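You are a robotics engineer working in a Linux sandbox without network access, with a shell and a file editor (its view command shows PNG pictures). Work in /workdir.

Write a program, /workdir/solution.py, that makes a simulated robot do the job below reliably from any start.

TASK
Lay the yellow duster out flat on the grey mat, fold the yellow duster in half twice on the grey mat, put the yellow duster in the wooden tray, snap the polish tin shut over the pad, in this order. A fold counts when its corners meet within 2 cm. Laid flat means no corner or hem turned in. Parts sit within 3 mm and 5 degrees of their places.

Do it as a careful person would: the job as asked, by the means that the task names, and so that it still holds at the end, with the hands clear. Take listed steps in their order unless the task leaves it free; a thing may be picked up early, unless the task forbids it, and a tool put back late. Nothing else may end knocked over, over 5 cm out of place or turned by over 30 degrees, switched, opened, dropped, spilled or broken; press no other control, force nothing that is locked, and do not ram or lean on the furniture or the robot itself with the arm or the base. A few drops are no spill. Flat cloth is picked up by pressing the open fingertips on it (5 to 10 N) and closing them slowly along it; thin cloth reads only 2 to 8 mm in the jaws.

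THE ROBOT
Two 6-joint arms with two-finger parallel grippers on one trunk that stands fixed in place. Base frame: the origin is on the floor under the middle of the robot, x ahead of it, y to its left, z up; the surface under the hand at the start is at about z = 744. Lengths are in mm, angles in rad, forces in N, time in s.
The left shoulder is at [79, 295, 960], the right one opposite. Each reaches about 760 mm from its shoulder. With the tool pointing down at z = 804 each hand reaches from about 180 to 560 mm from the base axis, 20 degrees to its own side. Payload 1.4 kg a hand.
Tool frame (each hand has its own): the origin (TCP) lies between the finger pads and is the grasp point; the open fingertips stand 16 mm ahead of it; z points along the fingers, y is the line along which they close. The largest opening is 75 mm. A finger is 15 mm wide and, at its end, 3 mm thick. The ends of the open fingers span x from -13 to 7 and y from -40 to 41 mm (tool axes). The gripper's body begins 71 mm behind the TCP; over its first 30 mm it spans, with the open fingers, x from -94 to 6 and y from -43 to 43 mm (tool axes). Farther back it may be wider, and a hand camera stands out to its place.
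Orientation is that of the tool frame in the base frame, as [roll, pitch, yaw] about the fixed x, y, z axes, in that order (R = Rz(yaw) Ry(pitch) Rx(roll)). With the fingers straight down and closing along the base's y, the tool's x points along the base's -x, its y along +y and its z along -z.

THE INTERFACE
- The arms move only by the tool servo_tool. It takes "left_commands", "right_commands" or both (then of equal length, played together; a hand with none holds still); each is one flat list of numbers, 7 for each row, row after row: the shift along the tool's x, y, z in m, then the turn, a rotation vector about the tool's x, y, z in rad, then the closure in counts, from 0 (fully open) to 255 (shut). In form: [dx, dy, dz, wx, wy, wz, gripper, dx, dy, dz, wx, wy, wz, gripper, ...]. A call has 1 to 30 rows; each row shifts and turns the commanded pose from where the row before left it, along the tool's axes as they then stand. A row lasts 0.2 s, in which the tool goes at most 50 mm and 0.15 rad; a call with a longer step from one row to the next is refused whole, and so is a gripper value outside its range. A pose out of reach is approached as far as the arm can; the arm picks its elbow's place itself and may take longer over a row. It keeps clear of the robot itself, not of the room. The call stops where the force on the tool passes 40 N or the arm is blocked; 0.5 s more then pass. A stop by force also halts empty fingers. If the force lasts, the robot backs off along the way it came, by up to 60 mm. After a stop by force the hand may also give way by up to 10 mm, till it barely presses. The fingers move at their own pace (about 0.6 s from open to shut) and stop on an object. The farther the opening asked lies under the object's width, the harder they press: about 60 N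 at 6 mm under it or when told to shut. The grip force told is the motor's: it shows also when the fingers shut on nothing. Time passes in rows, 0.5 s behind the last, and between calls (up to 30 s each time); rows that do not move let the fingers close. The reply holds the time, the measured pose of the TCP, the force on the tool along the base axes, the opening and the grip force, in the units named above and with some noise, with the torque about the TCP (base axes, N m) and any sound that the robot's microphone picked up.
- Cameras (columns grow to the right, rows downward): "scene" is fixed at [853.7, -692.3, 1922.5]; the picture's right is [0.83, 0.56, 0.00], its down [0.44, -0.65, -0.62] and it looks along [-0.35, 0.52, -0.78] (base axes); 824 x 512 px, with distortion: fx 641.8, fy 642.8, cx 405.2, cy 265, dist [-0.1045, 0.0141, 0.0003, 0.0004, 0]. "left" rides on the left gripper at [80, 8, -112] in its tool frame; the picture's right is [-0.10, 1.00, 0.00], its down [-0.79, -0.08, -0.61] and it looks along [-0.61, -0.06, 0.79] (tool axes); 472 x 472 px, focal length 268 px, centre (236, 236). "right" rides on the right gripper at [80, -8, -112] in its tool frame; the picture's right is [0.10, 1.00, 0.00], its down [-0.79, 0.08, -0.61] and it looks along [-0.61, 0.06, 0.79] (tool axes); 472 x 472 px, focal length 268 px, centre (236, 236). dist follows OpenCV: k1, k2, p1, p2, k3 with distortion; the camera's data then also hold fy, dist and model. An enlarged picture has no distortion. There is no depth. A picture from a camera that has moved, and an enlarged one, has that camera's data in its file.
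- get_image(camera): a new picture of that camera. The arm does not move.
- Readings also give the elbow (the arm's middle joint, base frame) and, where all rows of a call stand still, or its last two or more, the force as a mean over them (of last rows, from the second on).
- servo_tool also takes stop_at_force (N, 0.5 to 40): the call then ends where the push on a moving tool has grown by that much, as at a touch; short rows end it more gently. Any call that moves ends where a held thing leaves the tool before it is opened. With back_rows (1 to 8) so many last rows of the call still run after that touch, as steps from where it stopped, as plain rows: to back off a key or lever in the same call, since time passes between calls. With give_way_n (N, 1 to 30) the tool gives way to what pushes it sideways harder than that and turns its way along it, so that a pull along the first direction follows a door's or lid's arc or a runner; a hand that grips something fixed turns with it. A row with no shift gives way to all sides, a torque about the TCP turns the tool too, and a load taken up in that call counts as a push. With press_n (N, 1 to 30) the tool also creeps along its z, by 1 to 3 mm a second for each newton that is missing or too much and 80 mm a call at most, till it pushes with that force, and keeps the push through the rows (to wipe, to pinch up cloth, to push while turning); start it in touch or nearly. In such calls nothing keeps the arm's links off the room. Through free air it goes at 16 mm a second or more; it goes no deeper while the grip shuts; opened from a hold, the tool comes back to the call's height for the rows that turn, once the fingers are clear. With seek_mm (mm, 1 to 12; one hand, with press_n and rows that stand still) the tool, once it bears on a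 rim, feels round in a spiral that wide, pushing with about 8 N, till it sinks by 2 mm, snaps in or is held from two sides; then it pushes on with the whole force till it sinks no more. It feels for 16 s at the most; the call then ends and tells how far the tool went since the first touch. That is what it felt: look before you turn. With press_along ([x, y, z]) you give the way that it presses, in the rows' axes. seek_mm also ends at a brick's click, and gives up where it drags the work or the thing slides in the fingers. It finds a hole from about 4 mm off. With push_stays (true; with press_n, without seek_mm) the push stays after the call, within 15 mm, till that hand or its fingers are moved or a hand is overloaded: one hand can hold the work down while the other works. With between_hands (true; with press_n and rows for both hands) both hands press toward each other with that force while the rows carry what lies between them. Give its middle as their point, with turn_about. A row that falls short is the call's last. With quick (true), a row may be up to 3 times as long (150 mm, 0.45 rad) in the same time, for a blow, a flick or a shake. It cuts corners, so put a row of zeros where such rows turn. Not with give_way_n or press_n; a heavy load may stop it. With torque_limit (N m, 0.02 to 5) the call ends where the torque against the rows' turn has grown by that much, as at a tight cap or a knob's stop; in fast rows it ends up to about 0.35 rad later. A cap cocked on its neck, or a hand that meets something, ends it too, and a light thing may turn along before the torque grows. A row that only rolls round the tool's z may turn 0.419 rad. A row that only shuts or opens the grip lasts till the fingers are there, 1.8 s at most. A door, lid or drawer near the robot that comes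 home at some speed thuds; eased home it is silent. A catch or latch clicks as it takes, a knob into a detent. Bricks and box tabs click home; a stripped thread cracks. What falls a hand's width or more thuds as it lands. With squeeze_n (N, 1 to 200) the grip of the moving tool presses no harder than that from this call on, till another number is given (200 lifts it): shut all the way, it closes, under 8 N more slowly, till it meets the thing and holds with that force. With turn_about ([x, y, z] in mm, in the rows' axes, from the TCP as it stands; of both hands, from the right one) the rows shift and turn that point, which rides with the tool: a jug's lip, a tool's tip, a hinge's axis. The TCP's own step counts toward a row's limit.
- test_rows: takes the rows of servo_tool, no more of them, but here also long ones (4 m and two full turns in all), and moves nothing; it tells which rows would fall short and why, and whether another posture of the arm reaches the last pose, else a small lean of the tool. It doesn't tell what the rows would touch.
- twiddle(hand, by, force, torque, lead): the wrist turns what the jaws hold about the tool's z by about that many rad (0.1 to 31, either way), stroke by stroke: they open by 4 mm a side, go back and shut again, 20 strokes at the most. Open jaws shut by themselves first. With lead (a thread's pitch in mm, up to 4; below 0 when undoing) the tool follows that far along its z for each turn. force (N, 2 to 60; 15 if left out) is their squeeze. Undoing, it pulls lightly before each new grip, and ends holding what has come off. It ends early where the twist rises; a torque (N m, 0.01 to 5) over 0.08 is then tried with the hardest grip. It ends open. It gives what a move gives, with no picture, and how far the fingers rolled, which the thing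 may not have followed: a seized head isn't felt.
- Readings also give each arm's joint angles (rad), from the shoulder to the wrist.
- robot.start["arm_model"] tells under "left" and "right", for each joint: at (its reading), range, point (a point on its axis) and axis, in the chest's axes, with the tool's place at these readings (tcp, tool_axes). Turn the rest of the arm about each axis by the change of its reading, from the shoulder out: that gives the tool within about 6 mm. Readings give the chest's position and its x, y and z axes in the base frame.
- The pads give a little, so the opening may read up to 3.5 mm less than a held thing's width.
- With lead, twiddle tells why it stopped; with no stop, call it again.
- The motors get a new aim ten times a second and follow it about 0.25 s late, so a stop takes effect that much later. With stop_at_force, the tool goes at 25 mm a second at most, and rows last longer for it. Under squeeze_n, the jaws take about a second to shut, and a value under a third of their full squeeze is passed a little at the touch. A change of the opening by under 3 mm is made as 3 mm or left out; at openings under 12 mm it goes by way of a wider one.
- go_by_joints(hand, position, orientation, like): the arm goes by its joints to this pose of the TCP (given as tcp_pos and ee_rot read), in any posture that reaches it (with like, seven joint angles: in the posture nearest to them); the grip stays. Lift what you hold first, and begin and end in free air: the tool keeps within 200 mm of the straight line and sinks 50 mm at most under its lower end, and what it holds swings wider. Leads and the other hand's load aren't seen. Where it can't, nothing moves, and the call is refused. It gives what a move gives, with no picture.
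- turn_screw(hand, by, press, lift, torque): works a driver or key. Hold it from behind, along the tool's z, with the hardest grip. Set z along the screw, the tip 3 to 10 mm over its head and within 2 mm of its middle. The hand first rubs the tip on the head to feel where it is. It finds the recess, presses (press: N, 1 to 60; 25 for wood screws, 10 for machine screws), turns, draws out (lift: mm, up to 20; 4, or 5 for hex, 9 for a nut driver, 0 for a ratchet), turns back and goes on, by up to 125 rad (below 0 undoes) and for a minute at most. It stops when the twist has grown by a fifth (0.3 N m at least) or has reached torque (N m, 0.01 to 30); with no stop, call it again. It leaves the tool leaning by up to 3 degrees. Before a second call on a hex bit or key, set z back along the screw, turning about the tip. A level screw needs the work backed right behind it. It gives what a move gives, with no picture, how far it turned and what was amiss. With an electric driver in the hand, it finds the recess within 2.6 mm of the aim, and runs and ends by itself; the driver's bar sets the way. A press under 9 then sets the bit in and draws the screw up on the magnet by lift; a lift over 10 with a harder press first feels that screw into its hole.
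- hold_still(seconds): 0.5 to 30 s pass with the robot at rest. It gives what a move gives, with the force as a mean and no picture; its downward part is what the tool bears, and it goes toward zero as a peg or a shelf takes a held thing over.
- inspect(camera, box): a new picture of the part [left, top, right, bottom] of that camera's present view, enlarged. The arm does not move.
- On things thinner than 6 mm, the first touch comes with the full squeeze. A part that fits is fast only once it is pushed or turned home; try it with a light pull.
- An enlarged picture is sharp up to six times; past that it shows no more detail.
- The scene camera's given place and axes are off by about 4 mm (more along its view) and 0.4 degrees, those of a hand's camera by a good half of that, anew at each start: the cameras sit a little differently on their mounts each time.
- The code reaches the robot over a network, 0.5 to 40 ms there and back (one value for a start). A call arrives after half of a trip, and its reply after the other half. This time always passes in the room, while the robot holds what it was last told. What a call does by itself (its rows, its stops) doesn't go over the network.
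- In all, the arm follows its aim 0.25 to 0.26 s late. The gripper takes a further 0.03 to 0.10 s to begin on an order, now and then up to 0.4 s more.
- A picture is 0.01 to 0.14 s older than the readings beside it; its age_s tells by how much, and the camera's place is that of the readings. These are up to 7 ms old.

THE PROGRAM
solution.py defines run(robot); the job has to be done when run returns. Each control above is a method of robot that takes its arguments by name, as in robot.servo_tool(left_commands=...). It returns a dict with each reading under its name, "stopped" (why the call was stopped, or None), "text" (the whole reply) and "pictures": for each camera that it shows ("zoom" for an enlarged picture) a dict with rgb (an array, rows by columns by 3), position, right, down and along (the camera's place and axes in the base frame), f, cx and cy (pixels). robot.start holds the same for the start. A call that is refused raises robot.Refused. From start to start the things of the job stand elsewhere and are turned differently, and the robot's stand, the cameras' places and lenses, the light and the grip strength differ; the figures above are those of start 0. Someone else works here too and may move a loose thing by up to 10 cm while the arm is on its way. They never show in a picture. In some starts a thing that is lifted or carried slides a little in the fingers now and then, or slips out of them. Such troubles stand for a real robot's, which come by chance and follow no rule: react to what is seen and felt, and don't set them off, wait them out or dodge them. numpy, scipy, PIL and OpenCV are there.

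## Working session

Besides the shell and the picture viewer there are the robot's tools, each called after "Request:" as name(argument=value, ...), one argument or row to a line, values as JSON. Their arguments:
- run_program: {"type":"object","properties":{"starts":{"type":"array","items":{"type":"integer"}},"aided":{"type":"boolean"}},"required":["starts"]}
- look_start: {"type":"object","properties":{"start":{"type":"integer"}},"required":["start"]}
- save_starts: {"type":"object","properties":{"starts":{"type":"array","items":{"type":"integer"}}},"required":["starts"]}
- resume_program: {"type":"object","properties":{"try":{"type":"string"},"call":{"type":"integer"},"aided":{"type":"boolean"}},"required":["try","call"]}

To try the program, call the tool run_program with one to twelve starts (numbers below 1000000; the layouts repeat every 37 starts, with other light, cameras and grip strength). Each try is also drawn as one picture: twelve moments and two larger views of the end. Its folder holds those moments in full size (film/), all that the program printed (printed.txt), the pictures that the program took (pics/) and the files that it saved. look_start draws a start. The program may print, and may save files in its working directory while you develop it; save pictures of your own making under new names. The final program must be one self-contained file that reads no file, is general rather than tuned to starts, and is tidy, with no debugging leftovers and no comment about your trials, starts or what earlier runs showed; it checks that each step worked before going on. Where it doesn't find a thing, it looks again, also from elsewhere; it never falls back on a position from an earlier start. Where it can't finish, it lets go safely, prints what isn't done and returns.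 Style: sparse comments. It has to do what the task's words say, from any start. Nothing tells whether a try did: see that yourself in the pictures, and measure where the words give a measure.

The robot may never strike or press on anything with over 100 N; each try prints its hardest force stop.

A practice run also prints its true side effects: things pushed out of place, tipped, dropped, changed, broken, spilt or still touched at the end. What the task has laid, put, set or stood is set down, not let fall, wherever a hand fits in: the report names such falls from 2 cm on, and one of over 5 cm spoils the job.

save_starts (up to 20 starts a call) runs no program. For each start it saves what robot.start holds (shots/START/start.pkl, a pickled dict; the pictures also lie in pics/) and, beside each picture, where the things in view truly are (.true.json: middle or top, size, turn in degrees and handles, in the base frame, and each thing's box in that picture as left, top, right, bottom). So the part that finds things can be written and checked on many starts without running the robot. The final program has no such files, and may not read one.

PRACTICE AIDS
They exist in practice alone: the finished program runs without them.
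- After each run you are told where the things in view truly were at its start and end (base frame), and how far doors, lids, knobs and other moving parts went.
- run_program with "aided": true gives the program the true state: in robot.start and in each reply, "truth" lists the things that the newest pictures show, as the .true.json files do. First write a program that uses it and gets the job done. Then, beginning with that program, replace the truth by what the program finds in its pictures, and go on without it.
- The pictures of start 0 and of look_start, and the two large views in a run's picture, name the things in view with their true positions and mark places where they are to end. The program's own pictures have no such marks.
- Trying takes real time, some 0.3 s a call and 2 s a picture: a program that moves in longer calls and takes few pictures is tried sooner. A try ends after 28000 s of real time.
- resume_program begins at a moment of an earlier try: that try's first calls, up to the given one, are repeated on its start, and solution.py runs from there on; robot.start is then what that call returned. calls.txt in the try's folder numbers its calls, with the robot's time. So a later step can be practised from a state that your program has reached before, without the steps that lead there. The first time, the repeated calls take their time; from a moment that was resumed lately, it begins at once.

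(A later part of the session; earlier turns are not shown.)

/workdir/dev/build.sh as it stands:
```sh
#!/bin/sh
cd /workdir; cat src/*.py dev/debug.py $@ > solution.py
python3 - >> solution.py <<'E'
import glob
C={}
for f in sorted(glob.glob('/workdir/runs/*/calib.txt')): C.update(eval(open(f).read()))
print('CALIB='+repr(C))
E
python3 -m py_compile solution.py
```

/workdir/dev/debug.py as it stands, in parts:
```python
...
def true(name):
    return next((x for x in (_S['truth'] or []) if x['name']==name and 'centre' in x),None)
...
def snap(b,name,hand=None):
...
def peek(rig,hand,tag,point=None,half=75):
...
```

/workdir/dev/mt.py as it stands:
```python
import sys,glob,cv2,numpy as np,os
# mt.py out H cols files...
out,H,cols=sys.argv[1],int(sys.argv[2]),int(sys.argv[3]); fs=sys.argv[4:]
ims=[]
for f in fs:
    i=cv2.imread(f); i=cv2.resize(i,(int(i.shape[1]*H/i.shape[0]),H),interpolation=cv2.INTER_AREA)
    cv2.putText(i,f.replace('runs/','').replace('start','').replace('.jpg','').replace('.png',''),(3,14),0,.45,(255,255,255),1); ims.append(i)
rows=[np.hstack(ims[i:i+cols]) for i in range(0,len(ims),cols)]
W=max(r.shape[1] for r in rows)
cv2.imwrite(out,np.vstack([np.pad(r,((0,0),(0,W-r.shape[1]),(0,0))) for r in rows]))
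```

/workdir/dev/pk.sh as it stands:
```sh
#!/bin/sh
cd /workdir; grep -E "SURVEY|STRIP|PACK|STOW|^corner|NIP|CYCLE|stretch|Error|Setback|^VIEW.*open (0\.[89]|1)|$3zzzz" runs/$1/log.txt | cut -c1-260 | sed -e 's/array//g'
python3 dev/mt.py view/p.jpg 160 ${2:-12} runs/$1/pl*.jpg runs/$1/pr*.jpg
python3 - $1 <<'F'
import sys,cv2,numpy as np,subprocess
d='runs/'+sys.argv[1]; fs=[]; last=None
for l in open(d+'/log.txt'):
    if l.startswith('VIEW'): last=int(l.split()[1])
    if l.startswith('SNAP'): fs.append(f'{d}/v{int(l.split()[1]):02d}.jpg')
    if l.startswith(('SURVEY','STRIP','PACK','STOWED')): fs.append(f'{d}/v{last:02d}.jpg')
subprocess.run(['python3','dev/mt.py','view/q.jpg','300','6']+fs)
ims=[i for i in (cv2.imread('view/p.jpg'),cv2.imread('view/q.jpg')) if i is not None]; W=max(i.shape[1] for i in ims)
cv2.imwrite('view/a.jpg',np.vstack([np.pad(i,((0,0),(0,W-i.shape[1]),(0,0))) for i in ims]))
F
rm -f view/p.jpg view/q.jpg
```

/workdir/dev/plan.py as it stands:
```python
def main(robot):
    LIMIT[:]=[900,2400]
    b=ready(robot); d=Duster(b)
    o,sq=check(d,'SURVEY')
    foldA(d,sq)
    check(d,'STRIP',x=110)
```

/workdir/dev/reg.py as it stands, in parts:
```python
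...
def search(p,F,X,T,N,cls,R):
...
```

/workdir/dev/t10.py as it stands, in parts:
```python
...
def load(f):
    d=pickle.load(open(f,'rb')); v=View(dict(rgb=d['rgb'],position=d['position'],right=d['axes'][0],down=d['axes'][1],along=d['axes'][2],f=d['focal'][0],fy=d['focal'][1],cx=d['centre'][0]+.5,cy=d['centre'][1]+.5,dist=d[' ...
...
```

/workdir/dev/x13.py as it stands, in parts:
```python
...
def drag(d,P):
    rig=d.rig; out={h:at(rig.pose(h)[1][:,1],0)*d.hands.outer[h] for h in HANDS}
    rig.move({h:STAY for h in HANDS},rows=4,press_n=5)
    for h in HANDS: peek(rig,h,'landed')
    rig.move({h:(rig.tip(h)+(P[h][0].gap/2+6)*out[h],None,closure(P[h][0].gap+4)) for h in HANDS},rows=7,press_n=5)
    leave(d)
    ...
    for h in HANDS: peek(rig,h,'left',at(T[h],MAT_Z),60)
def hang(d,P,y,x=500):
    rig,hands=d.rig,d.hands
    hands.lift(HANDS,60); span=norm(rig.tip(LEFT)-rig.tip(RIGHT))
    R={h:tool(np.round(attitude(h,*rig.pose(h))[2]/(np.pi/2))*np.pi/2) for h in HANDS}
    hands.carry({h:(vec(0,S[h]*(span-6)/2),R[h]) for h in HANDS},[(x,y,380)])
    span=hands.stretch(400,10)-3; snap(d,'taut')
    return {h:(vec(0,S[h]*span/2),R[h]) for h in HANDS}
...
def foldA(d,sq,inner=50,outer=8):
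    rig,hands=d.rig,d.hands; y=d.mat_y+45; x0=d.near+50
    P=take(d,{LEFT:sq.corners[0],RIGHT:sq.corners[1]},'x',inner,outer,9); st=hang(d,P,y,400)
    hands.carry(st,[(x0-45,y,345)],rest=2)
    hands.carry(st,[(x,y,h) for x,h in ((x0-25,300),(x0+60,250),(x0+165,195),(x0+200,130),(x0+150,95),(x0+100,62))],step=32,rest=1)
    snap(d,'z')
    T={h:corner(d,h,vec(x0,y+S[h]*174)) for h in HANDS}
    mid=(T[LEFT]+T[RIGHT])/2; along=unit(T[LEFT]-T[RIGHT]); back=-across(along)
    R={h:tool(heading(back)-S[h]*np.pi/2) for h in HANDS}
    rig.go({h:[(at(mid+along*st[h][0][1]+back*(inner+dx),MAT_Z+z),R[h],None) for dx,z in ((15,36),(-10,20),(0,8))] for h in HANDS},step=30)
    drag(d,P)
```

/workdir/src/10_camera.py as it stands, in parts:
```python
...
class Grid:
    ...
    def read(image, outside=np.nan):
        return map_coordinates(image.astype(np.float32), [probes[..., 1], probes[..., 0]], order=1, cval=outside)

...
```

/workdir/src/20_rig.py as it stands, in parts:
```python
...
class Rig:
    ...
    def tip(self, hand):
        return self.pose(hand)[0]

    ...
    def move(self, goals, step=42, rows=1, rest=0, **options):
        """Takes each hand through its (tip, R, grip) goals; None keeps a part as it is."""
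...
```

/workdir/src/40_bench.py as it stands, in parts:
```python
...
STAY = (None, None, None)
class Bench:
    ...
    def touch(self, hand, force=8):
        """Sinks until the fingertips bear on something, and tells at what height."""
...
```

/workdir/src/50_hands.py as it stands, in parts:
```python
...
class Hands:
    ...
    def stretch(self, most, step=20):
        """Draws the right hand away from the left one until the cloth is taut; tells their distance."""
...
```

View /workdir/view/b.jpg

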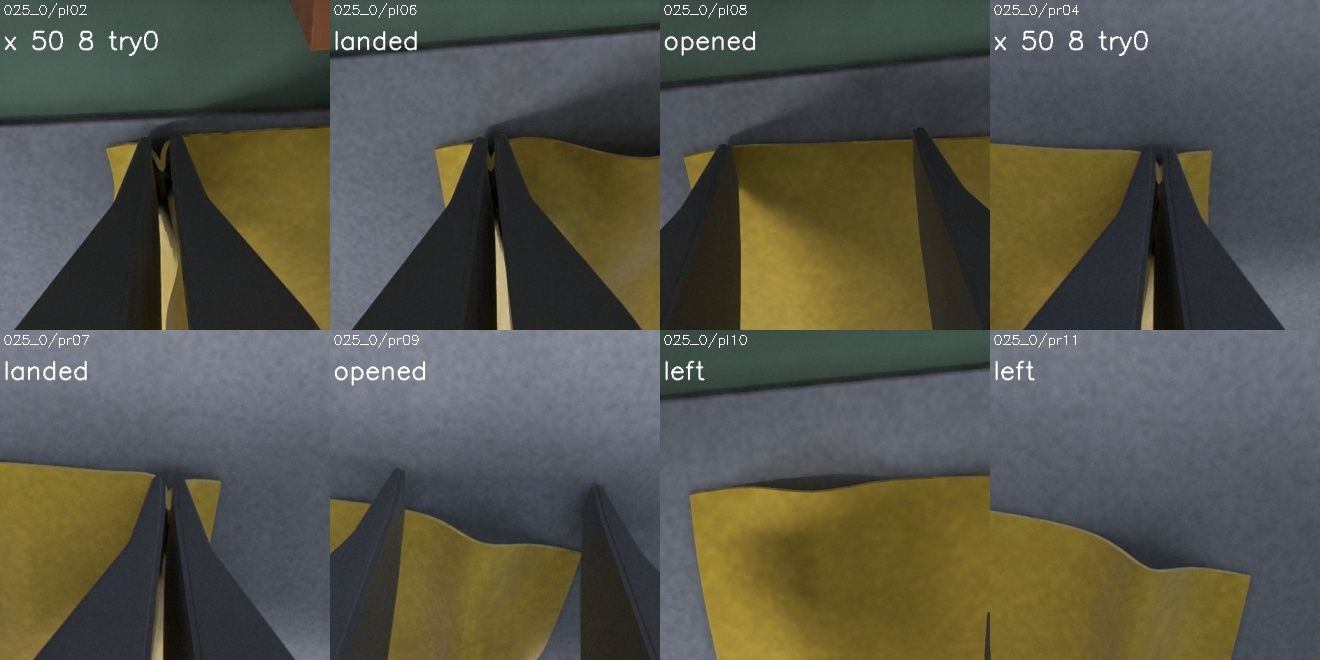

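```bash
cd /workdir; python3 - <<'E'
s=open('dev/x13.py').read()
s=s.replace("""    rig.move({h:STAY for h in HANDS},rows=4,press_n=5)
    for h in HANDS: peek(rig,h,'landed')
    rig.move({h:(rig.tip(h)+(P""","""    for h in HANDS: d.bench.touch(h,6)
    for h in HANDS: peek(rig,h,'landed')
    rig.move({h:(rig.tip(h)+(P""")
s=s.replace("def hang(d,P,y,x=500):","def hang(d,P,y,x=500,known=None):").replace("    span=hands.stretch(400,10)-3; snap(d,'taut')","    span=known or hands.stretch(400,10)-3; snap(d,'taut')")
s=s.replace("st=hang(d,P,y,400)","st=hang(d,P,y,400,334)")
open('dev/x13.py','w').write(s)
E
dev/build.sh dev/x13.py dev/plan.py
```

```text
(no output)
```

Request:
resume_program(
  try="025_start0",
  call=107,
  aided=true,
)

```text
start 0: the program ran to its end; ended at 154 s after 46 calls; force stops 0; side effects: none; picture: runs/026_start0/film.png
truly, at the start (base frame, mm): yellow duster middle [376.0, 24.0, 762.0], its own corners [[350.0, 71.0, 746.0], [274.0, -15.0, 731.0], [392.0, 24.0, 775.0], [497.0, 88.0, 741.0]], 29% lying open; grey mat top [545.0, -175.0, 744.0], turned -90.0 degrees; wooden tray top [560.0, 220.0, 746.0], turned -90.0 degrees; polish tin middle [387.0, 241.0, 763.0], turned -81.0 degrees; round pad middle [351.0, 147.0, 748.0], turned 101.0 degrees; polish tin lid middle [346.0, 335.0, 746.0], turned -28.0 degrees; wooden tray middle [560.0, 220.0, 755.0], turned -90.0 degrees
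truly, at the end (base frame, mm): yellow duster middle [409.0, -159.0, 748.0], its own corners [[304.0, 9.0, 747.0], [363.0, 13.0, 747.0], [338.0, -324.0, 747.0], [315.0, -330.0, 757.0]], 52% lying open; grey mat top [545.0, -175.0, 744.0], turned -90.0 degrees; wooden tray top [560.0, 220.0, 746.0], turned -90.0 degrees; polish tin middle [387.0, 241.0, 763.0], turned -81.0 degrees; round pad middle [351.0, 147.0, 748.0], turned 101.0 degrees; polish tin lid middle [346.0, 335.0, 746.0], turned -28.0 degrees; left chest side middle [545.0, -555.0, 813.0], turned -90.0 degrees
```

```bash
cd /workdir; dev/pk.sh 026_start0 8 "PEEK|SNAP|"
```

```text
VIEW 1 #5 t=116 A=0.98 corners [[677, 41, 748], [326, 55, 745], [330, -295, 745], [671, -303, 745]] open 0.97 top 762.0
SURVEY [351.  322.2 342.6 355.3] 15.53 TRUE [[677, 41, 748], [326, 55, 745], [330, -295, 745], [671, -303, 745]] pairs [344. 350. 341. 341.] all 497 top 762.0
VIEW 2 #8 t=120 A=0.40 corners [[677, 41, 748], [326, 55, 745], [330, -295, 745], [671, -303, 745]] open 0.97 top 762.0
corner left [328.   55.6] 4.02 85.11
NIP left => 1.8 at [357.4  51.7] err [-0.5  0.3  2.3] att [ -0.   -0.  -85.8]
PEEK 3 left x 50 8 try0 [368.2  55.3 746.1] 1.8 [-4.1  0.4  7.1] TRUE [[667, 49, 748], [349, 58, 745], [330, -295, 745], [670, -300, 745]] pairs [318. 318. 340. 340.] all 482 top 762.0
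VIEW 4 #15 t=126 A=0.41 corners [[667, 49, 748], [349, 58, 745], [330, -295, 745], [670, -300, 745]] open 0.94 top 762.0
corner right [ 339.1 -293.1] 2.18 100.44
NIP right => 2.3 at [ 367.9 -286.2] err [-2.5 -1.7 -2.1] att [ 0.   0.  91.8]
PEEK 5 right x 50 8 try0 [ 375.9 -288.5  741.4] 2.3 [-3.3  0.8 12.2] TRUE [[667, 47, 748], [349, 58, 745], [354, -296, 745], [664, -299, 745]] pairs [318. 318. 310. 310.] all 476 top 765.0
SNAP 6 taut corners [[406, 21, 822], [383, 32, 1110], [384, -308, 1108], [389, -318, 830]] open 0.08 top 1143.0 [ 396.3   30.5 1128. ] [ 398.3 -301.6 1121.6]
SNAP 7 z corners [[318, 11, 747], [449, 40, 790], [445, -314, 796], [343, -327, 762]] open 0.57 top 824.0 [461.   35.7 805.9] [ 461.1 -305.9  807.6]
corner left [366.4  18. ] 5.14 166.6
corner right [ 345.7 -326.8] 2.88 101.82
PEEK 10 left landed [415.7   7.9 747. ] 1.8 [-1.4  0.4  7.4] TRUE [[324, 12, 747], [397, 11, 746], [374, -328, 746], [338, -333, 757]] pairs [73. 73. 38. 38.] all 349 top 776.0
PEEK 11 right landed [ 396.5 -321.7  742.9] 2.4 [-1.4  0.7  4.3] TRUE [[324, 12, 747], [397, 11, 746], [374, -328, 746], [338, -333, 757]] pairs [73. 73. 38. 38.] all 349 top 776.0
PEEK 12 left opened [403.5   8.3 749. ] 45.9 [ 4.8 -0.4  7. ] TRUE [[305, 10, 747], [367, 13, 745], [344, -328, 745], [315, -333, 754]] pairs [62. 62. 31. 31.] all 350 top 768.0
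PEEK 13 right opened [ 384.8 -321.8  744.1] 45.6 [3.2 0.6 6.9] TRUE [[305, 10, 747], [367, 13, 745], [344, -328, 745], [315, -333, 754]] pairs [62. 62. 31. 31.] all 350 top 768.0
PEEK 14 left left [390.8 -13.  782.5] 75.0 [-1.9  1.3 -0.4] TRUE [[304, 9, 747], [363, 13, 747], [338, -324, 747], [315, -330, 757]] pairs [59. 59. 26. 26.] all 346 top 767.0
PEEK 15 right left [ 370.5 -296.3  774.6] 74.9 [ 0.  -1.3 -0.3] TRUE [[304, 9, 747], [363, 13, 747], [338, -324, 747], [315, -330, 757]] pairs [59. 59. 26. 26.] all 346 top 767.0
STRIP [341.9 183.8 345.2 185.2] 17.07 TRUE [[304, 9, 747], [363, 13, 747], [338, -324, 747], [315, -330, 757]] pairs [59. 59. 26. 26.] all 346 top 767.0
```

View /workdir/view/a.jpg

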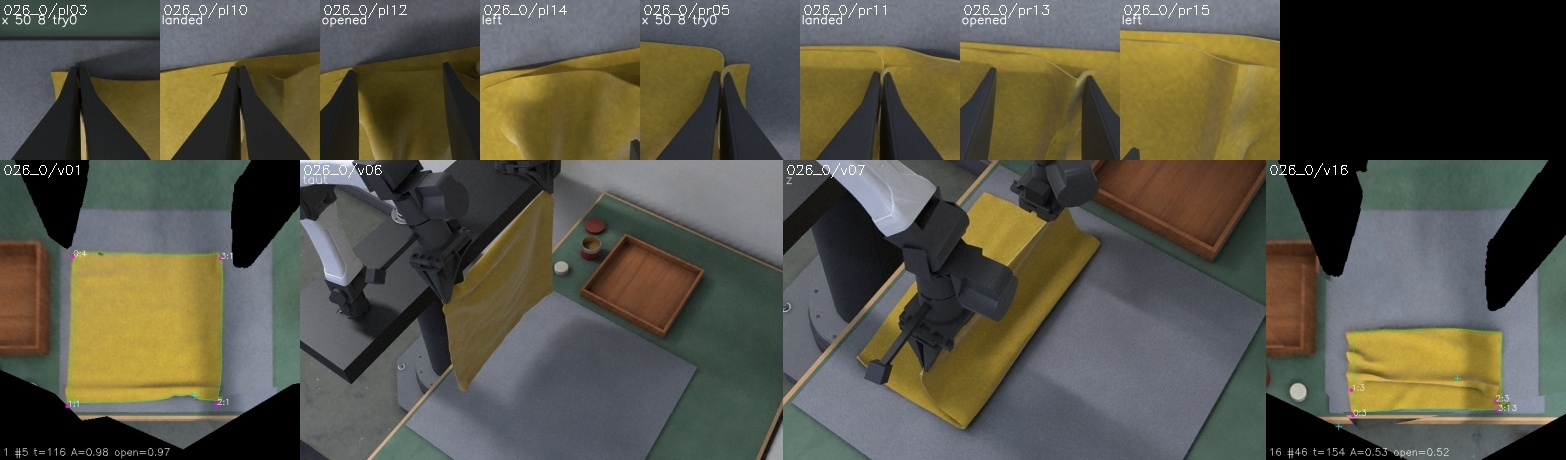

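```bash
cd /workdir; for r in 016_start2 017_start2; do echo == $r; grep -vE "^  #[0-9]+ (get_image|inspect)" runs/$r/log.txt | cut -c1-240 | tail -48; done; ls runs/016_start2 runs/017_start2
```

```text
== 016_start2
NF L0,34,roll0 R30,0 ok to 60 model -62 REACH 
NF L0,34,roll0 R0,-10 ok to 60 model -59 REACH 
NF L0,34,roll20 R-30,0 ok to 60 model -72 REACH 
NF L0,34,roll20 R0,0 ok to 60 model -59 REACH 
NF L0,34,roll20 R30,0 ok to 60 model -26 REACH 
NF L0,34,roll20 R0,-10 ok to 60 model -41 REACH 
NF L0,34,roll35 R-30,0 ok to 60 model -51 REACH 
NF L0,34,roll35 R0,0 ok to 60 model -29 REACH 
NF L0,34,roll35 R30,0 ok to 60 model 3 REACH 
NF L0,34,roll35 R0,-10 ok to 60 model -16 REACH 
NF L-30,30,roll0 R-30,0 ok to 60 model -78 REACH 
NF L-30,30,roll0 R0,0 ok to 60 model -92 REACH 
NF L-30,30,roll0 R30,0 ok to 60 model -61 REACH 
NF L-30,30,roll0 R0,-10 ok to 60 model -69 REACH 
NF L-30,30,roll20 R-30,0 ok to 60 model -76 REACH 
NF L-30,30,roll20 R0,0 ok to 60 model -53 REACH 
NF L-30,30,roll20 R30,0 ok to 60 model -20 REACH 
NF L-30,30,roll20 R0,-10 ok to 60 model -40 REACH 
NF L-30,30,roll35 R-30,0 ok to 60 model -47 REACH 
NF L-30,30,roll35 R0,0 ok to 60 model -21 REACH 
NF L-30,30,roll35 R30,0 ok to 60 model -3 REACH 
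NF L-30,30,roll35 R0,-10 ok to 60 model -11 REACH 
NF L-165,-30,roll0 R-30,0 ok to 60 model -44 REACH 
NF L-165,-30,roll0 R0,0 ok to 60 model -68 REACH 
NF L-165,-30,roll0 R30,0 ok to 60 model -48 REACH 
NF L-165,-30,roll0 R0,-10 ok to 60 model -56 REACH 
NF L-165,-30,roll20 R-30,0 ok to 60 model -63 REACH 
NF L-165,-30,roll20 R0,0 ok to 60 model -36 REACH 
NF L-165,-30,roll20 R30,0 ok to 60 model -3 REACH 
NF L-165,-30,roll20 R0,-10 ok to 60 model -29 REACH 
NF L-165,-30,roll35 R-30,0 ok to 60 model -33 REACH 
NF L-165,-30,roll35 R0,0 ok to 60 model -5 REACH 
NF L-165,-30,roll35 R30,0 ok to 60 model 12 REACH 
NF L-165,-30,roll35 R0,-10 ok to 60 model 4 REACH 
LR L-90,20 R90,20 ok to 60 model -77 REACH 
LR L-90,30 R90,30 ok to 60 model -32 REACH 
LR L90,-15 R-90,-15 ok to 60 model -82 REACH 
LR L90,-25 R-90,-25 ok to 60 model -32 REACH 
LR L-90,30 R-90,-20 ok to 60 model -42 REACH 
LR L-70,30 R-90,-20 ok to 60 model -43 REACH 
LR L-70,30 R70,30 ok to 60 model -35 REACH 
LR L-70,25 R-70,-10 ok to 60 model -75 REACH 
LR L0,20 R0,10 ok to 130 model -4  
NFx L-90,30 R-90,-20 ok to 70 model -37  
NFx L-90,30 R90,30 ok to 100 model -27  
NFx L-45,30 R-45,0 ok to 60 model -67 REACH 
NFx L-45,30 R45,20 ok to 110 model -9  
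NFx L-45,30 R45,0 ok to 230 model 29  
== 017_start2
NF L0,34,roll0 R30,0 185:3 r5other | 165:-5 r5other | 145:-10 r5other | 125:-12 r5other | 105:-24 r5other
NF L0,34,roll0 R0,-10 185:8 r3the | 165:-2 r3the | 145:-10 r3the | 125:-14 r3the | 105:-15 r3the
NF L0,34,roll20 R-30,0 185:50 ok | 165:30 ok | 145:10 ok | 125:-9 ok | 105:-29 ok
NF L0,34,roll20 R0,0 185:47 ok | 165:28 ok | 145:9 ok | 125:-9 ok | 105:-27 ok
NF L0,34,roll20 R30,0 185:67 ok | 165:49 ok | 145:32 ok | 125:15 ok | 105:-0 ok
NF L0,34,roll20 R0,-10 185:43 r3the | 165:40 r3the | 145:33 r3the | 125:14 r3the | 105:-4 r3the
NF L0,34,roll35 R-30,0 185:56 ok | 165:37 ok | 145:19 ok | 125:0 ok | 105:-17 ok
NF L0,34,roll35 R0,0 185:59 ok | 165:41 ok | 145:25 ok | 125:9 ok | 105:-6 ok
NF L0,34,roll35 R30,0 185:82 ok | 165:66 ok | 145:51 ok | 125:36 ok | 105:24 ok
NF L0,34,roll35 R0,-10 185:74 r3the | 165:64 r3the | 145:46 r3the | 125:30 r3the | 105:14 r3the
NF L-30,30,roll0 R-30,0 185:39 ok | 165:20 ok | 145:-0 ok | 125:-20 ok | 105:-39 ok
NF L-30,30,roll0 R0,0 185:29 r5other | 165:10 r5other | 145:-10 ok | 125:-30 ok | 105:-50 ok
NF L-30,30,roll0 R30,0 185:28 r5other | 165:23 r5other | 145:6 r5other | 125:-12 ok | 105:-29 ok
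NF L-30,30,roll0 R0,-10 185:13 r3the | 165:10 r3the | 145:7 r3the | 125:-6 r3the | 105:-26 r3the
NF L-30,30,roll20 R-30,0 185:40 ok | 165:20 ok | 145:1 ok | 125:-19 ok | 105:-38 ok
NF L-30,30,roll20 R0,0 185:40 ok | 165:21 ok | 145:3 ok | 125:-13 ok | 105:-29 ok
NF L-30,30,roll20 R30,0 185:62 ok | 165:45 ok | 145:29 ok | 125:14 ok | 105:0 ok
NF L-30,30,roll20 R0,-10 185:50 r3the | 165:44 r3the | 145:26 r3the | 125:8 r3the | 105:-9 r3the
NF L-30,30,roll35 R-30,0 185:49 ok | 165:31 ok | 145:13 ok | 125:-4 ok | 105:-20 ok
NF L-30,30,roll35 R0,0 185:54 ok | 165:38 ok | 145:22 ok | 125:8 ok | 105:-4 ok
NF L-30,30,roll35 R30,0 185:79 ok | 165:64 ok | 145:50 ok | 125:37 ok | 105:26 ok
NF L-30,30,roll35 R0,-10 185:77 r3the | 165:59 r3the | 145:43 r3the | 125:27 r3the | 105:13 r3the
NF L-165,-30,roll0 R-30,0 185:55 ok | 165:39 ok | 145:20 ok | 125:2 ok | 105:-15 ok
NF L-165,-30,roll0 R0,0 185:42 r5other | 165:25 r5other | 145:6 r5other | 125:-14 r5other | 105:-33 r5other
NF L-165,-30,roll0 R30,0 185:36 r5other | 165:21 r5other | 145:8 r5other | 125:-3 r5other | 105:-18 r5other
NF L-165,-30,roll0 R0,-10 185:15 r3the | 165:14 r3the | 145:-3 r3the | 125:-19 r3the | 105:-33 r3the
NF L-165,-30,roll20 R-30,0 185:54 ok | 165:34 ok | 145:15 ok | 125:-5 ok | 105:-25 ok
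NF L-165,-30,roll20 R0,0 185:53 ok | 165:35 ok | 145:17 ok | 125:-0 ok | 105:-16 ok
NF L-165,-30,roll20 R30,0 185:71 ok | 165:58 ok | 145:42 ok | 125:27 ok | 105:15 ok
NF L-165,-30,roll20 R0,-10 185:57 r3the | 165:56 r3the | 145:38 r3the | 125:20 r3the | 105:2 r3the
NF L-165,-30,roll35 R-30,0 185:62 ok | 165:43 ok | 145:25 ok | 125:8 ok | 105:-8 ok
NF L-165,-30,roll35 R0,0 185:68 ok | 165:52 ok | 145:37 ok | 125:23 ok | 105:11 ok
NF L-165,-30,roll35 R30,0 185:95 ok | 165:80 ok | 145:66 ok | 125:54 ok | 105:44 ok
NF L-165,-30,roll35 R0,-10 185:81 r3the | 165:72 r3the | 145:56 r3the | 125:40 r3the | 105:26 r3the
LR L-90,20 R90,20 185:48 ok | 165:28 ok | 145:8 ok | 125:-12 ok | 105:-32 ok
LR L-90,30 R90,30 185:93 ok | 165:73 ok | 145:53 ok | 125:33 ok | 105:13 ok
LR L90,-15 R-90,-15 185:43 ok | 165:23 ok | 145:3 ok | 125:-17 ok | 105:-37 ok
LR L90,-25 R-90,-25 185:93 ok | 165:73 ok | 145:53 ok | 125:33 ok | 105:13 ok
LR L-90,30 R-90,-20 185:81 ok | 165:61 ok | 145:41 ok | 125:22 ok | 105:2 ok
LR L-70,30 R-90,-20 185:80 ok | 165:60 ok | 145:40 ok | 125:20 ok | 105:1 ok
LR L-70,30 R70,30 185:90 ok | 165:70 ok | 145:50 ok | 125:30 ok | 105:10 ok
LR L-70,25 R-70,-10 185:47 ok | 165:27 ok | 145:7 ok | 125:-12 ok | 105:-32 ok
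LR L0,20 R0,10 185:50 ok | 165:30 ok | 145:11 ok | 125:-9 ok | 105:-29 r5other
NFx L-90,30 R-90,-20 185:76 ok | 165:56 ok | 145:36 ok | 125:16 ok | 105:-3 ok
NFx L-90,30 R90,30 185:54 ok | 165:35 ok | 145:15 ok | 125:-4 ok | 105:-22 ok
NFx L-45,30 R-45,0 185:48 ok | 165:28 ok | 145:9 ok | 125:-11 ok | 105:-29 ok
NFx L-45,30 R45,20 185:47 ok | 165:31 ok | 145:17 ok | 125:5 ok | 105:-14 r5other
NFx L-45,30 R45,0 185:22 r5other | 165:16 r5other | 145:9 r5other | 125:3 r5this | 105:-13 r5other
runs/016_start2:
calls.txt
film
film.png
log.txt
pics
printed.txt
solution.py

runs/017_start2:
calls.txt
film
film.png
log.txt
pics
printed.txt
solution.py
```

```bash
cd /workdir; grep -l STRIP runs/*/log.txt; r=$(grep -l STRIP runs/019*/log.txt runs/020*/log.txt | head -1); grep -vE "^  #[0-9]+ (get_image|inspect)" $r | cut -c1-230 | head -60; python3 dev/mt.py view/b.jpg 400 5 $(dirname $r)/v*.jpg
```

```text
runs/019_start0/log.txt
runs/026_start0/log.txt
VIEW 1 #4 t=0 A=1.00 corners [[665, 53, 749], [318, 47, 745], [302, -264, 745], [650, -292, 745]] open 0.99 top 758.0
  #5 servo_tool t=116.9 w=187 8  l[337, 48, 831] F[-1, 0, 0] g75.0 r[309, -273, 831] F[0, 0, 1] g74.8
VIEW 2 #7 t=117 A=0.50 corners [[665, 53, 749], [318, 47, 745], [302, -264, 745], [650, -292, 745]] open 0.99 top 758.0
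VIEW 3 #9 t=117 A=0.51 corners [[665, 53, 749], [318, 47, 745], [302, -264, 745], [650, -292, 745]] open 0.99 top 758.0
IRON {'left': array([331.2,  40. , 744. ]), 'right': array([ 324.2, -254.6,  744. ])}
  #10 servo_tool t=118.6 w=191 2  l[324, 30, 792] F[0, 0, 1] g0.0 r[315, -252, 791] F[0, 0, 1] g0.0
  #11 servo_tool t=119.4 w=191 1  l[323, 32, 764] F[0, 0, 1] g0.0 r[316, -252, 767] F[0, -1, 1] g0.0
  #12 servo_tool t=120.9 w=195 5 {'press_n': 6} l[323, 32, 764] F[0, 0, 8] g0.0 r[315, -252, 760] F[1, 0, 8] g0.0
span 294.67 21.67 [329.8  41.2 747.1] [ 324.1 -254.4  742.9]
  #13 servo_tool t=122.7 w=199 6 {'press_n': 6} l[327, 38, 764] F[-1, -6, 6] g0.0 r[321, -261, 761] F[-2, 5, 4] g0.0
ironed [332.8  45.8 747.3] [ 328.9 -262.7  743.3]
  #14 servo_tool t=123.6 w=201 2  l[330, 50, 817] F[1, -1, 0] g0.0 r[324, -268, 816] F[0, 0, -1] g0.0
  #15 servo_tool t=125.8 w=202 8  l[314, 35, 1093] F[-1, 1, -1] g75.0 r[335, -240, 1081] F[0, 0, -1] g74.6
VIEW 4 #18 t=126 A=0.99 corners [[665, 53, 749], [321, 42, 745], [302, -262, 745], [649, -291, 745]] open 0.98 top 758.0
SURVEY TRUE [[665, 53, 749], [321, 42, 745], [302, -262, 745], [649, -291, 745]] pairs [344. 305. 305. 344.] all 481 top 758.0
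  #19 servo_tool t=129.9 w=207 15  l[493, 32, 832] F[-2, 2, 0] g75.0 r[470, -276, 833] F[0, 1, 1] g74.6
VIEW 5 #22 t=130 A=0.96 corners [[665, 53, 749], [321, 42, 745], [302, -262, 745], [649, -291, 745]] open 0.98 top 758.0
  #23 servo_tool t=131.6 w=210 2  l[488, 34, 790] F[2, -2, 0] g35.8
  #24 servo_tool t=132.4 w=211 1  l[492, 31, 770] F[-2, 1, 0] g35.8
  #25 servo_tool t=133.9 w=213 5 {'press_n': 8} l[492, 30, 763] F[1, -1, 9] g35.8
  #26 servo_tool t=135.1 w=215 2 {'press_n': 8} l[493, 30, 763] F[-2, 2, 5] g35.8
  #27 servo_tool t=142.2 w=232 7 {'press_n': 8} l[494, 30, 763] F[1, -2, 10] g2.8
NIP left => 2.8 at [498.   38.6] err [ 1.3 -1.3  1.7] att [ -5.7   0.2 -92.4]
  #28 servo_tool t=143.2 w=235 2  r[472, -273, 793] F[0, 0, 1] g36.2
  #29 servo_tool t=143.9 w=237 1  r[471, -272, 766] F[0, 0, 1] g36.2
  #30 servo_tool t=145.5 w=240 5 {'press_n': 8} r[470, -272, 759] F[-2, 0, 10] g36.2
  #31 servo_tool t=146.6 w=243 2 {'press_n': 8} r[471, -273, 759] F[-2, 0, 10] g36.1
  #32 servo_tool t=147.6 w=245 2 {'press_n': 8} r[470, -273, 759] F[0, 1, 11] g36.2
  #33 servo_tool t=150.9 w=254 7 {'press_n': 8} r[472, -274, 759] F[0, 0, 8] g2.1
NIP right => 2.1 at [ 479.6 -274.4] err [-1.1 -0.3 -3. ] att [ 5.7 -0.3 87.2]
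  #34 servo_tool t=151.9 w=258 2  l[493, 32, 823] F[-1, 0, -1] g2.6 r[471, -273, 826] F[1, 1, 0] g2.1
  #35 servo_tool t=153.2 w=262 4  l[488, 35, 966] F[-1, 0, -1] g2.6 r[471, -273, 966] F[-2, 0, 0] g2.1
  #36 servo_tool t=154.0 w=264 1  r[472, -280, 966] F[2, 1, 0] g2.1
  #37 servo_tool t=154.7 w=266 1  r[471, -288, 966] F[2, 1, 0] g2.1
  #38 servo_tool t=155.5 w=268 1  r[470, -292, 966] F[-1, 2, 0] g2.1
  #39 servo_tool t=156.3 w=270 1  r[470, -294, 967] F[1, 3, 0] g2.1
stretch 327.36 3.59
SNAP 6 half corners [[495, 53, 803], [492, 25, 780], [477, -315, 807], [481, -290, 795]] open 0.09 top 965.0 [500.5  31.4 948.7] [ 479.5 -295.3  949. ]
  #41 servo_tool t=160.6 w=283 18  l[358, -3, 768] F[3, -4, 3] g2.8 r[354, -317, 768] F[1, 4, 0] g2.1
  #42 servo_tool t=161.9 w=287 4 {'press_n': 4} l[358, -2, 767] F[1, -4, 3] g2.8 r[352, -317, 764] F[-1, 3, 3] g2.1
  #43 servo_tool t=163.7 w=292 6 {'press_n': 4} l[340, 8, 763] F[2, -3, 6] g35.8 r[337, -324, 759] F[1, 1, 5] g35.8
opened [349.8  19.  747.8] [ 345.3 -327.4  742. ]
  #44 servo_tool t=164.8 w=295 3  l[335, 12, 848] F[0, 0, -1] g35.8 r[331, -320, 846] F[0, 0, -2] g35.8
  #45 servo_tool t=168.0 w=298 13  l[252, 15, 1093] F[0, 0, 0] g75.0 r[377, -262, 1022] F[-1, 0, -1] g74.7
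VIEW 7 #48 t=168 A=0.50 corners [[515, 32, 746], [528, 12, 750], [496, -334, 751], [506, -309, 745]] open 0.51 top 759.0
STRIP lengths [350.3 173.8 358.5 165.8] dent 14.83 flat was [342.3 349.1 344.7 345.5] TRUE [[515, 32, 746], [528, 12, 750], [496, -334, 751], [506, -309, 745]] pairs [24. 24. 28. 28.] all 367 top 759.0
FAULT the first fold is not neat
VARIANT inset 16
  #49 servo_tool t=170.0 w=302 4  r[315, -328, 1055] F[0, 0, 1] g74.7
  #50 servo_tool t=172.5 w=306 10  l[345, -152, 834] F[0, 1, 0] g75.0
VIEW 8 #52 t=172 A=0.51 corners [[515, 32, 746], [528, 12, 750], [496, -334, 751], [506, -309, 745]] open 0.51 top 759.0
  #53 servo_tool t=174.1 w=308 2  l[344, -153, 789] F[2, -3, -1] g36.0
  #54 servo_tool t=174.9 w=310 1  l[346, -154, 772] F[-1, 2, 4] g36.0
  #55 servo_tool t=176.4 w=314 5 {'press_n': 8} l[346, -155, 771] F[-2, 4, 6] g35.9
  #56 servo_tool t=177.4 w=317 2 {'press_n': 8} l[347, -154, 771] F[-2, 0, 11] g35.9
  #57 servo_tool t=179.0 w=321 7 {'press_n': 8} l[349, -155, 772] F[0, -1, 4] g20.2 stopped in row 3 (left hand): the held thing left the tool; the commanded pose is now the measured one
  #58 servo_tool t=184.5 w=330 1  l[349, -156, 772] F[-1, 2, 1] g0.0
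NIP left => 0.0 at [ 367.1 -144.6] err [2.3 0.5 8.8] att [ -2.5 -29.7  -4.8]
Traceback (most recent call last):
  File "solution.py", line 1458, in run
```

View /workdir/view/b.jpg

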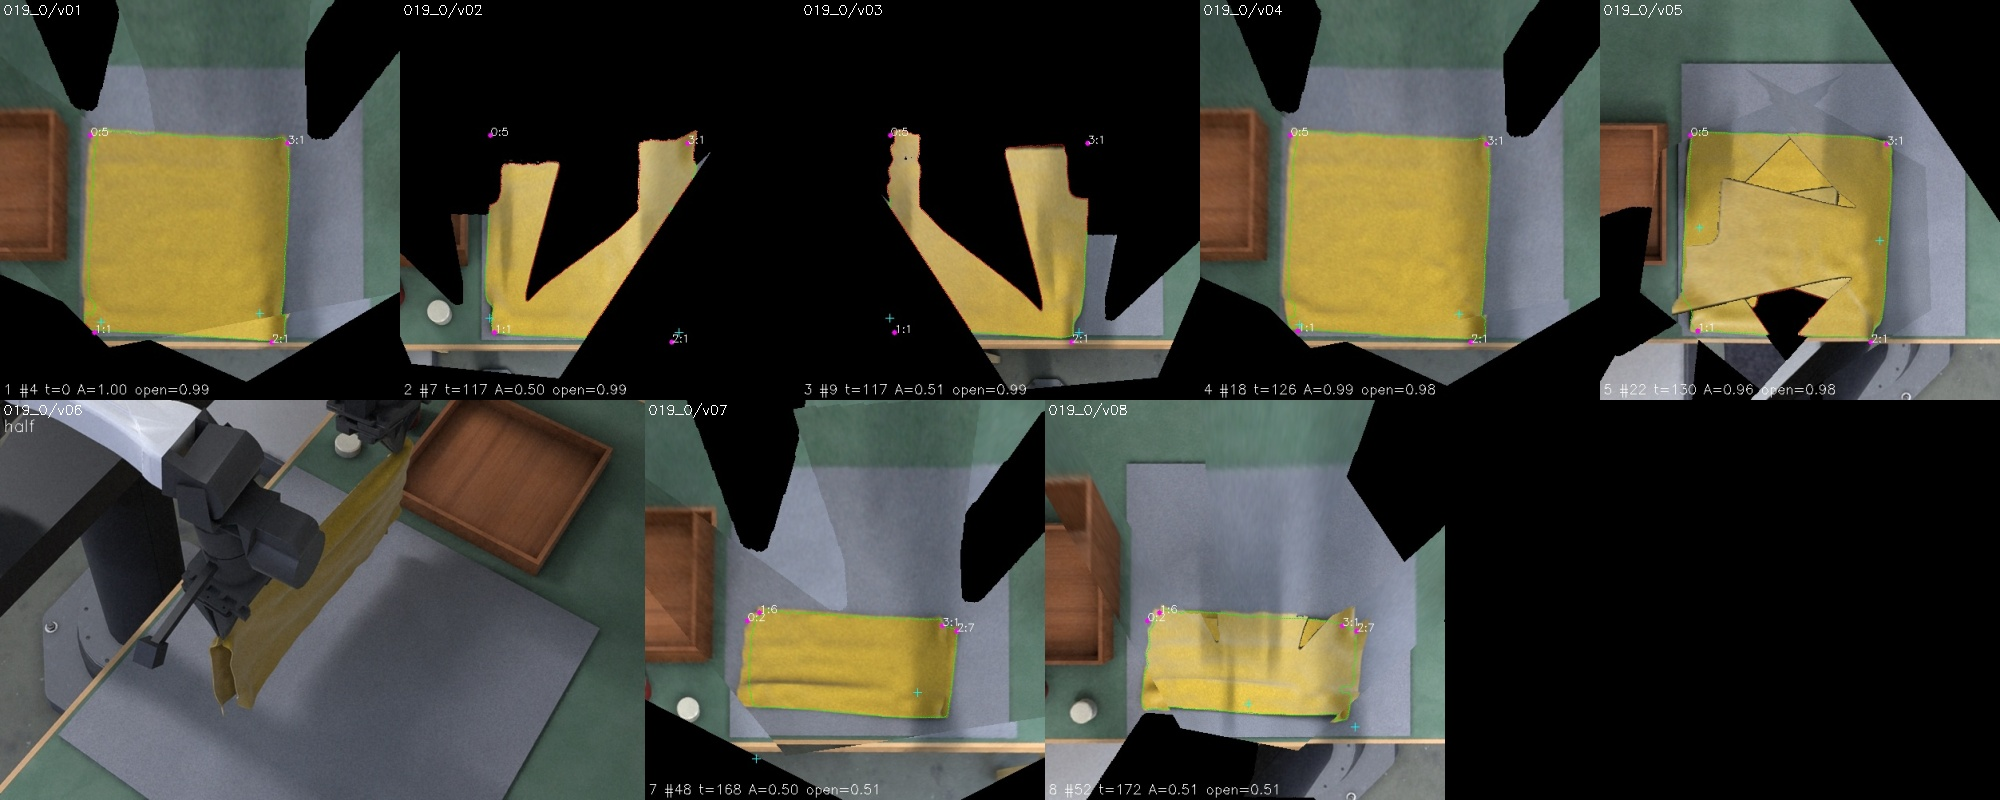

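```bash
cd /workdir; cat > dev/seq.py <<'E'
import sys,re,glob,cv2,numpy as np
# seq.py RUN H COLS starts... : survey views and hangs of each start in a row
run,H,N=sys.argv[1],int(sys.argv[2]),int(sys.argv[3]); rows=[]; W0=H*43//40
for s in sys.argv[4:]:
    d=f'runs/{run}_start{s}'; L=[l for l in open(d+'/log.txt') if not l.startswith('  #')]; ims=[]; last=None; sur=None; span=''
    for i,l in enumerate(L):
        if l.startswith('VIEW'): last=int(l.split()[1])
        if l.startswith('stretch'): span=l.split()[1][:3]
        if l.startswith(('SURVEY','STRIP','PACK','STOWED')):
            im=cv2.resize(cv2.imread(f'{d}/v{last:02d}.jpg')[70:470,60:490],(W0,H),interpolation=cv2.INTER_AREA)
            cv2.putText(im,f'{s} v{last} {l.split()[0]}',(3,14),0,.45,(255,255,255),1); ims.append(im); sur=im
            m=re.search(r'MAT ([-\d.]+) ([-\d.]+) ([-\d.]+)',''.join(L))
        if l.startswith('NIP') and sur is not None:
            import pickle; o=pickle.load(open(glob.glob(d+'/o*.pkl')[0],'rb')); org,yaw=o['mat']
            p=np.array(re.search(r'at \[([^\]]*)\]',l).group(1).split(),float)-org; x,y=p@[np.cos(yaw),np.sin(yaw)],p@[-np.sin(yaw),np.cos(yaw)]
            c=((250-(y-40)/1.4-60)*W0/430,(250-x/1.4-70)*H/400); ok=float(l.split()[3])>1
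            cv2.drawMarker(sur,(int(c[0]),int(c[1])),(255,0,0) if ok else (0,0,255),cv2.MARKER_TILTED_CROSS,8,2)
        if l.startswith('SNAP') and N>0:
            im=cv2.imread(f'{d}/v{int(l.split()[1]):02d}.jpg'); y=(im[...,2].astype(int)-im[...,0]>60)&(im[...,1]>0.68*im[...,2]); cx=int(np.median(np.nonzero(y)[1])) if y.any() else 0
            w=min(im.shape[1],int(im.shape[0]*.7)); x0=int(np.clip(cx-w//2,0,im.shape[1]-w))
            im=cv2.resize(im[:,x0:x0+w],(int(H*.7),H),interpolation=cv2.INTER_AREA); cv2.putText(im,span,(3,H-6),0,.5,(0,255,255),1); ims.append(im)
        if l.startswith(('LAY','FETCH','SETBACK','FAULT')) and sur is not None:
            cv2.putText(sur,' '.join(l.split()[l.startswith('SET'):][:5])[:30],(3,H-6-14*l.startswith(('SET','FAU'))),0,.42,(0,255,255),1)
    n=abs(N)
    if ims: rows+=[np.hstack(ims[i:i+n]) for i in range(0,len(ims),n)]
W=max(r.shape[1] for r in rows)
cv2.imwrite('view/a.jpg',np.vstack([np.pad(r,((0,0),(0,W-r.shape[1]),(0,0))) for r in rows]))
E
python3 dev/seq.py 018 215 12 1 2 8 9 11 31 33
python3 - <<'E'
import json,glob
for s in range(37):
    t=json.load(open(glob.glob(f'shots/{s}/pics/*scene*.true.json')[0])); t=t if isinstance(t,list) else t.get('things',t)
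    m=[x for x in t if x['name']=='grey mat'][0]; print(s,[int(v) for v in (m.get('top') or m.get('centre'))[:2]],end='; ')
E
```

```text
0 [545, -175]; 1 [595, -225]; 2 [545, -125]; 3 [495, -175]; 4 [545, -225]; 5 [495, -125]; 6 [495, -175]; 7 [595, -225]; 8 [545, -175]; 9 [495, -75]; 10 [445, -225]; 11 [495, -125]; 12 [545, -125]; 13 [495, -175]; 14 [545, -175]; 15 [495, -125]; 16 [595, -125]; 17 [545, -225]; 18 [595, -225]; 19 [595, -75]; 20 [545, -175]; 21 [545, -175]; 22 [495, -75]; 23 [595, -225]; 24 [495, -175]; 25 [545, -125]; 26 [495, -125]; 27 [545, -225]; 28 [332, -226]; 29 [445, -125]; 30 [495, -175]; 31 [595, -75]; 32 [545, -225]; 33 [545, -225]; 34 [595, -75]; 35 [595, -225]; 36 [495, -125]; 
```

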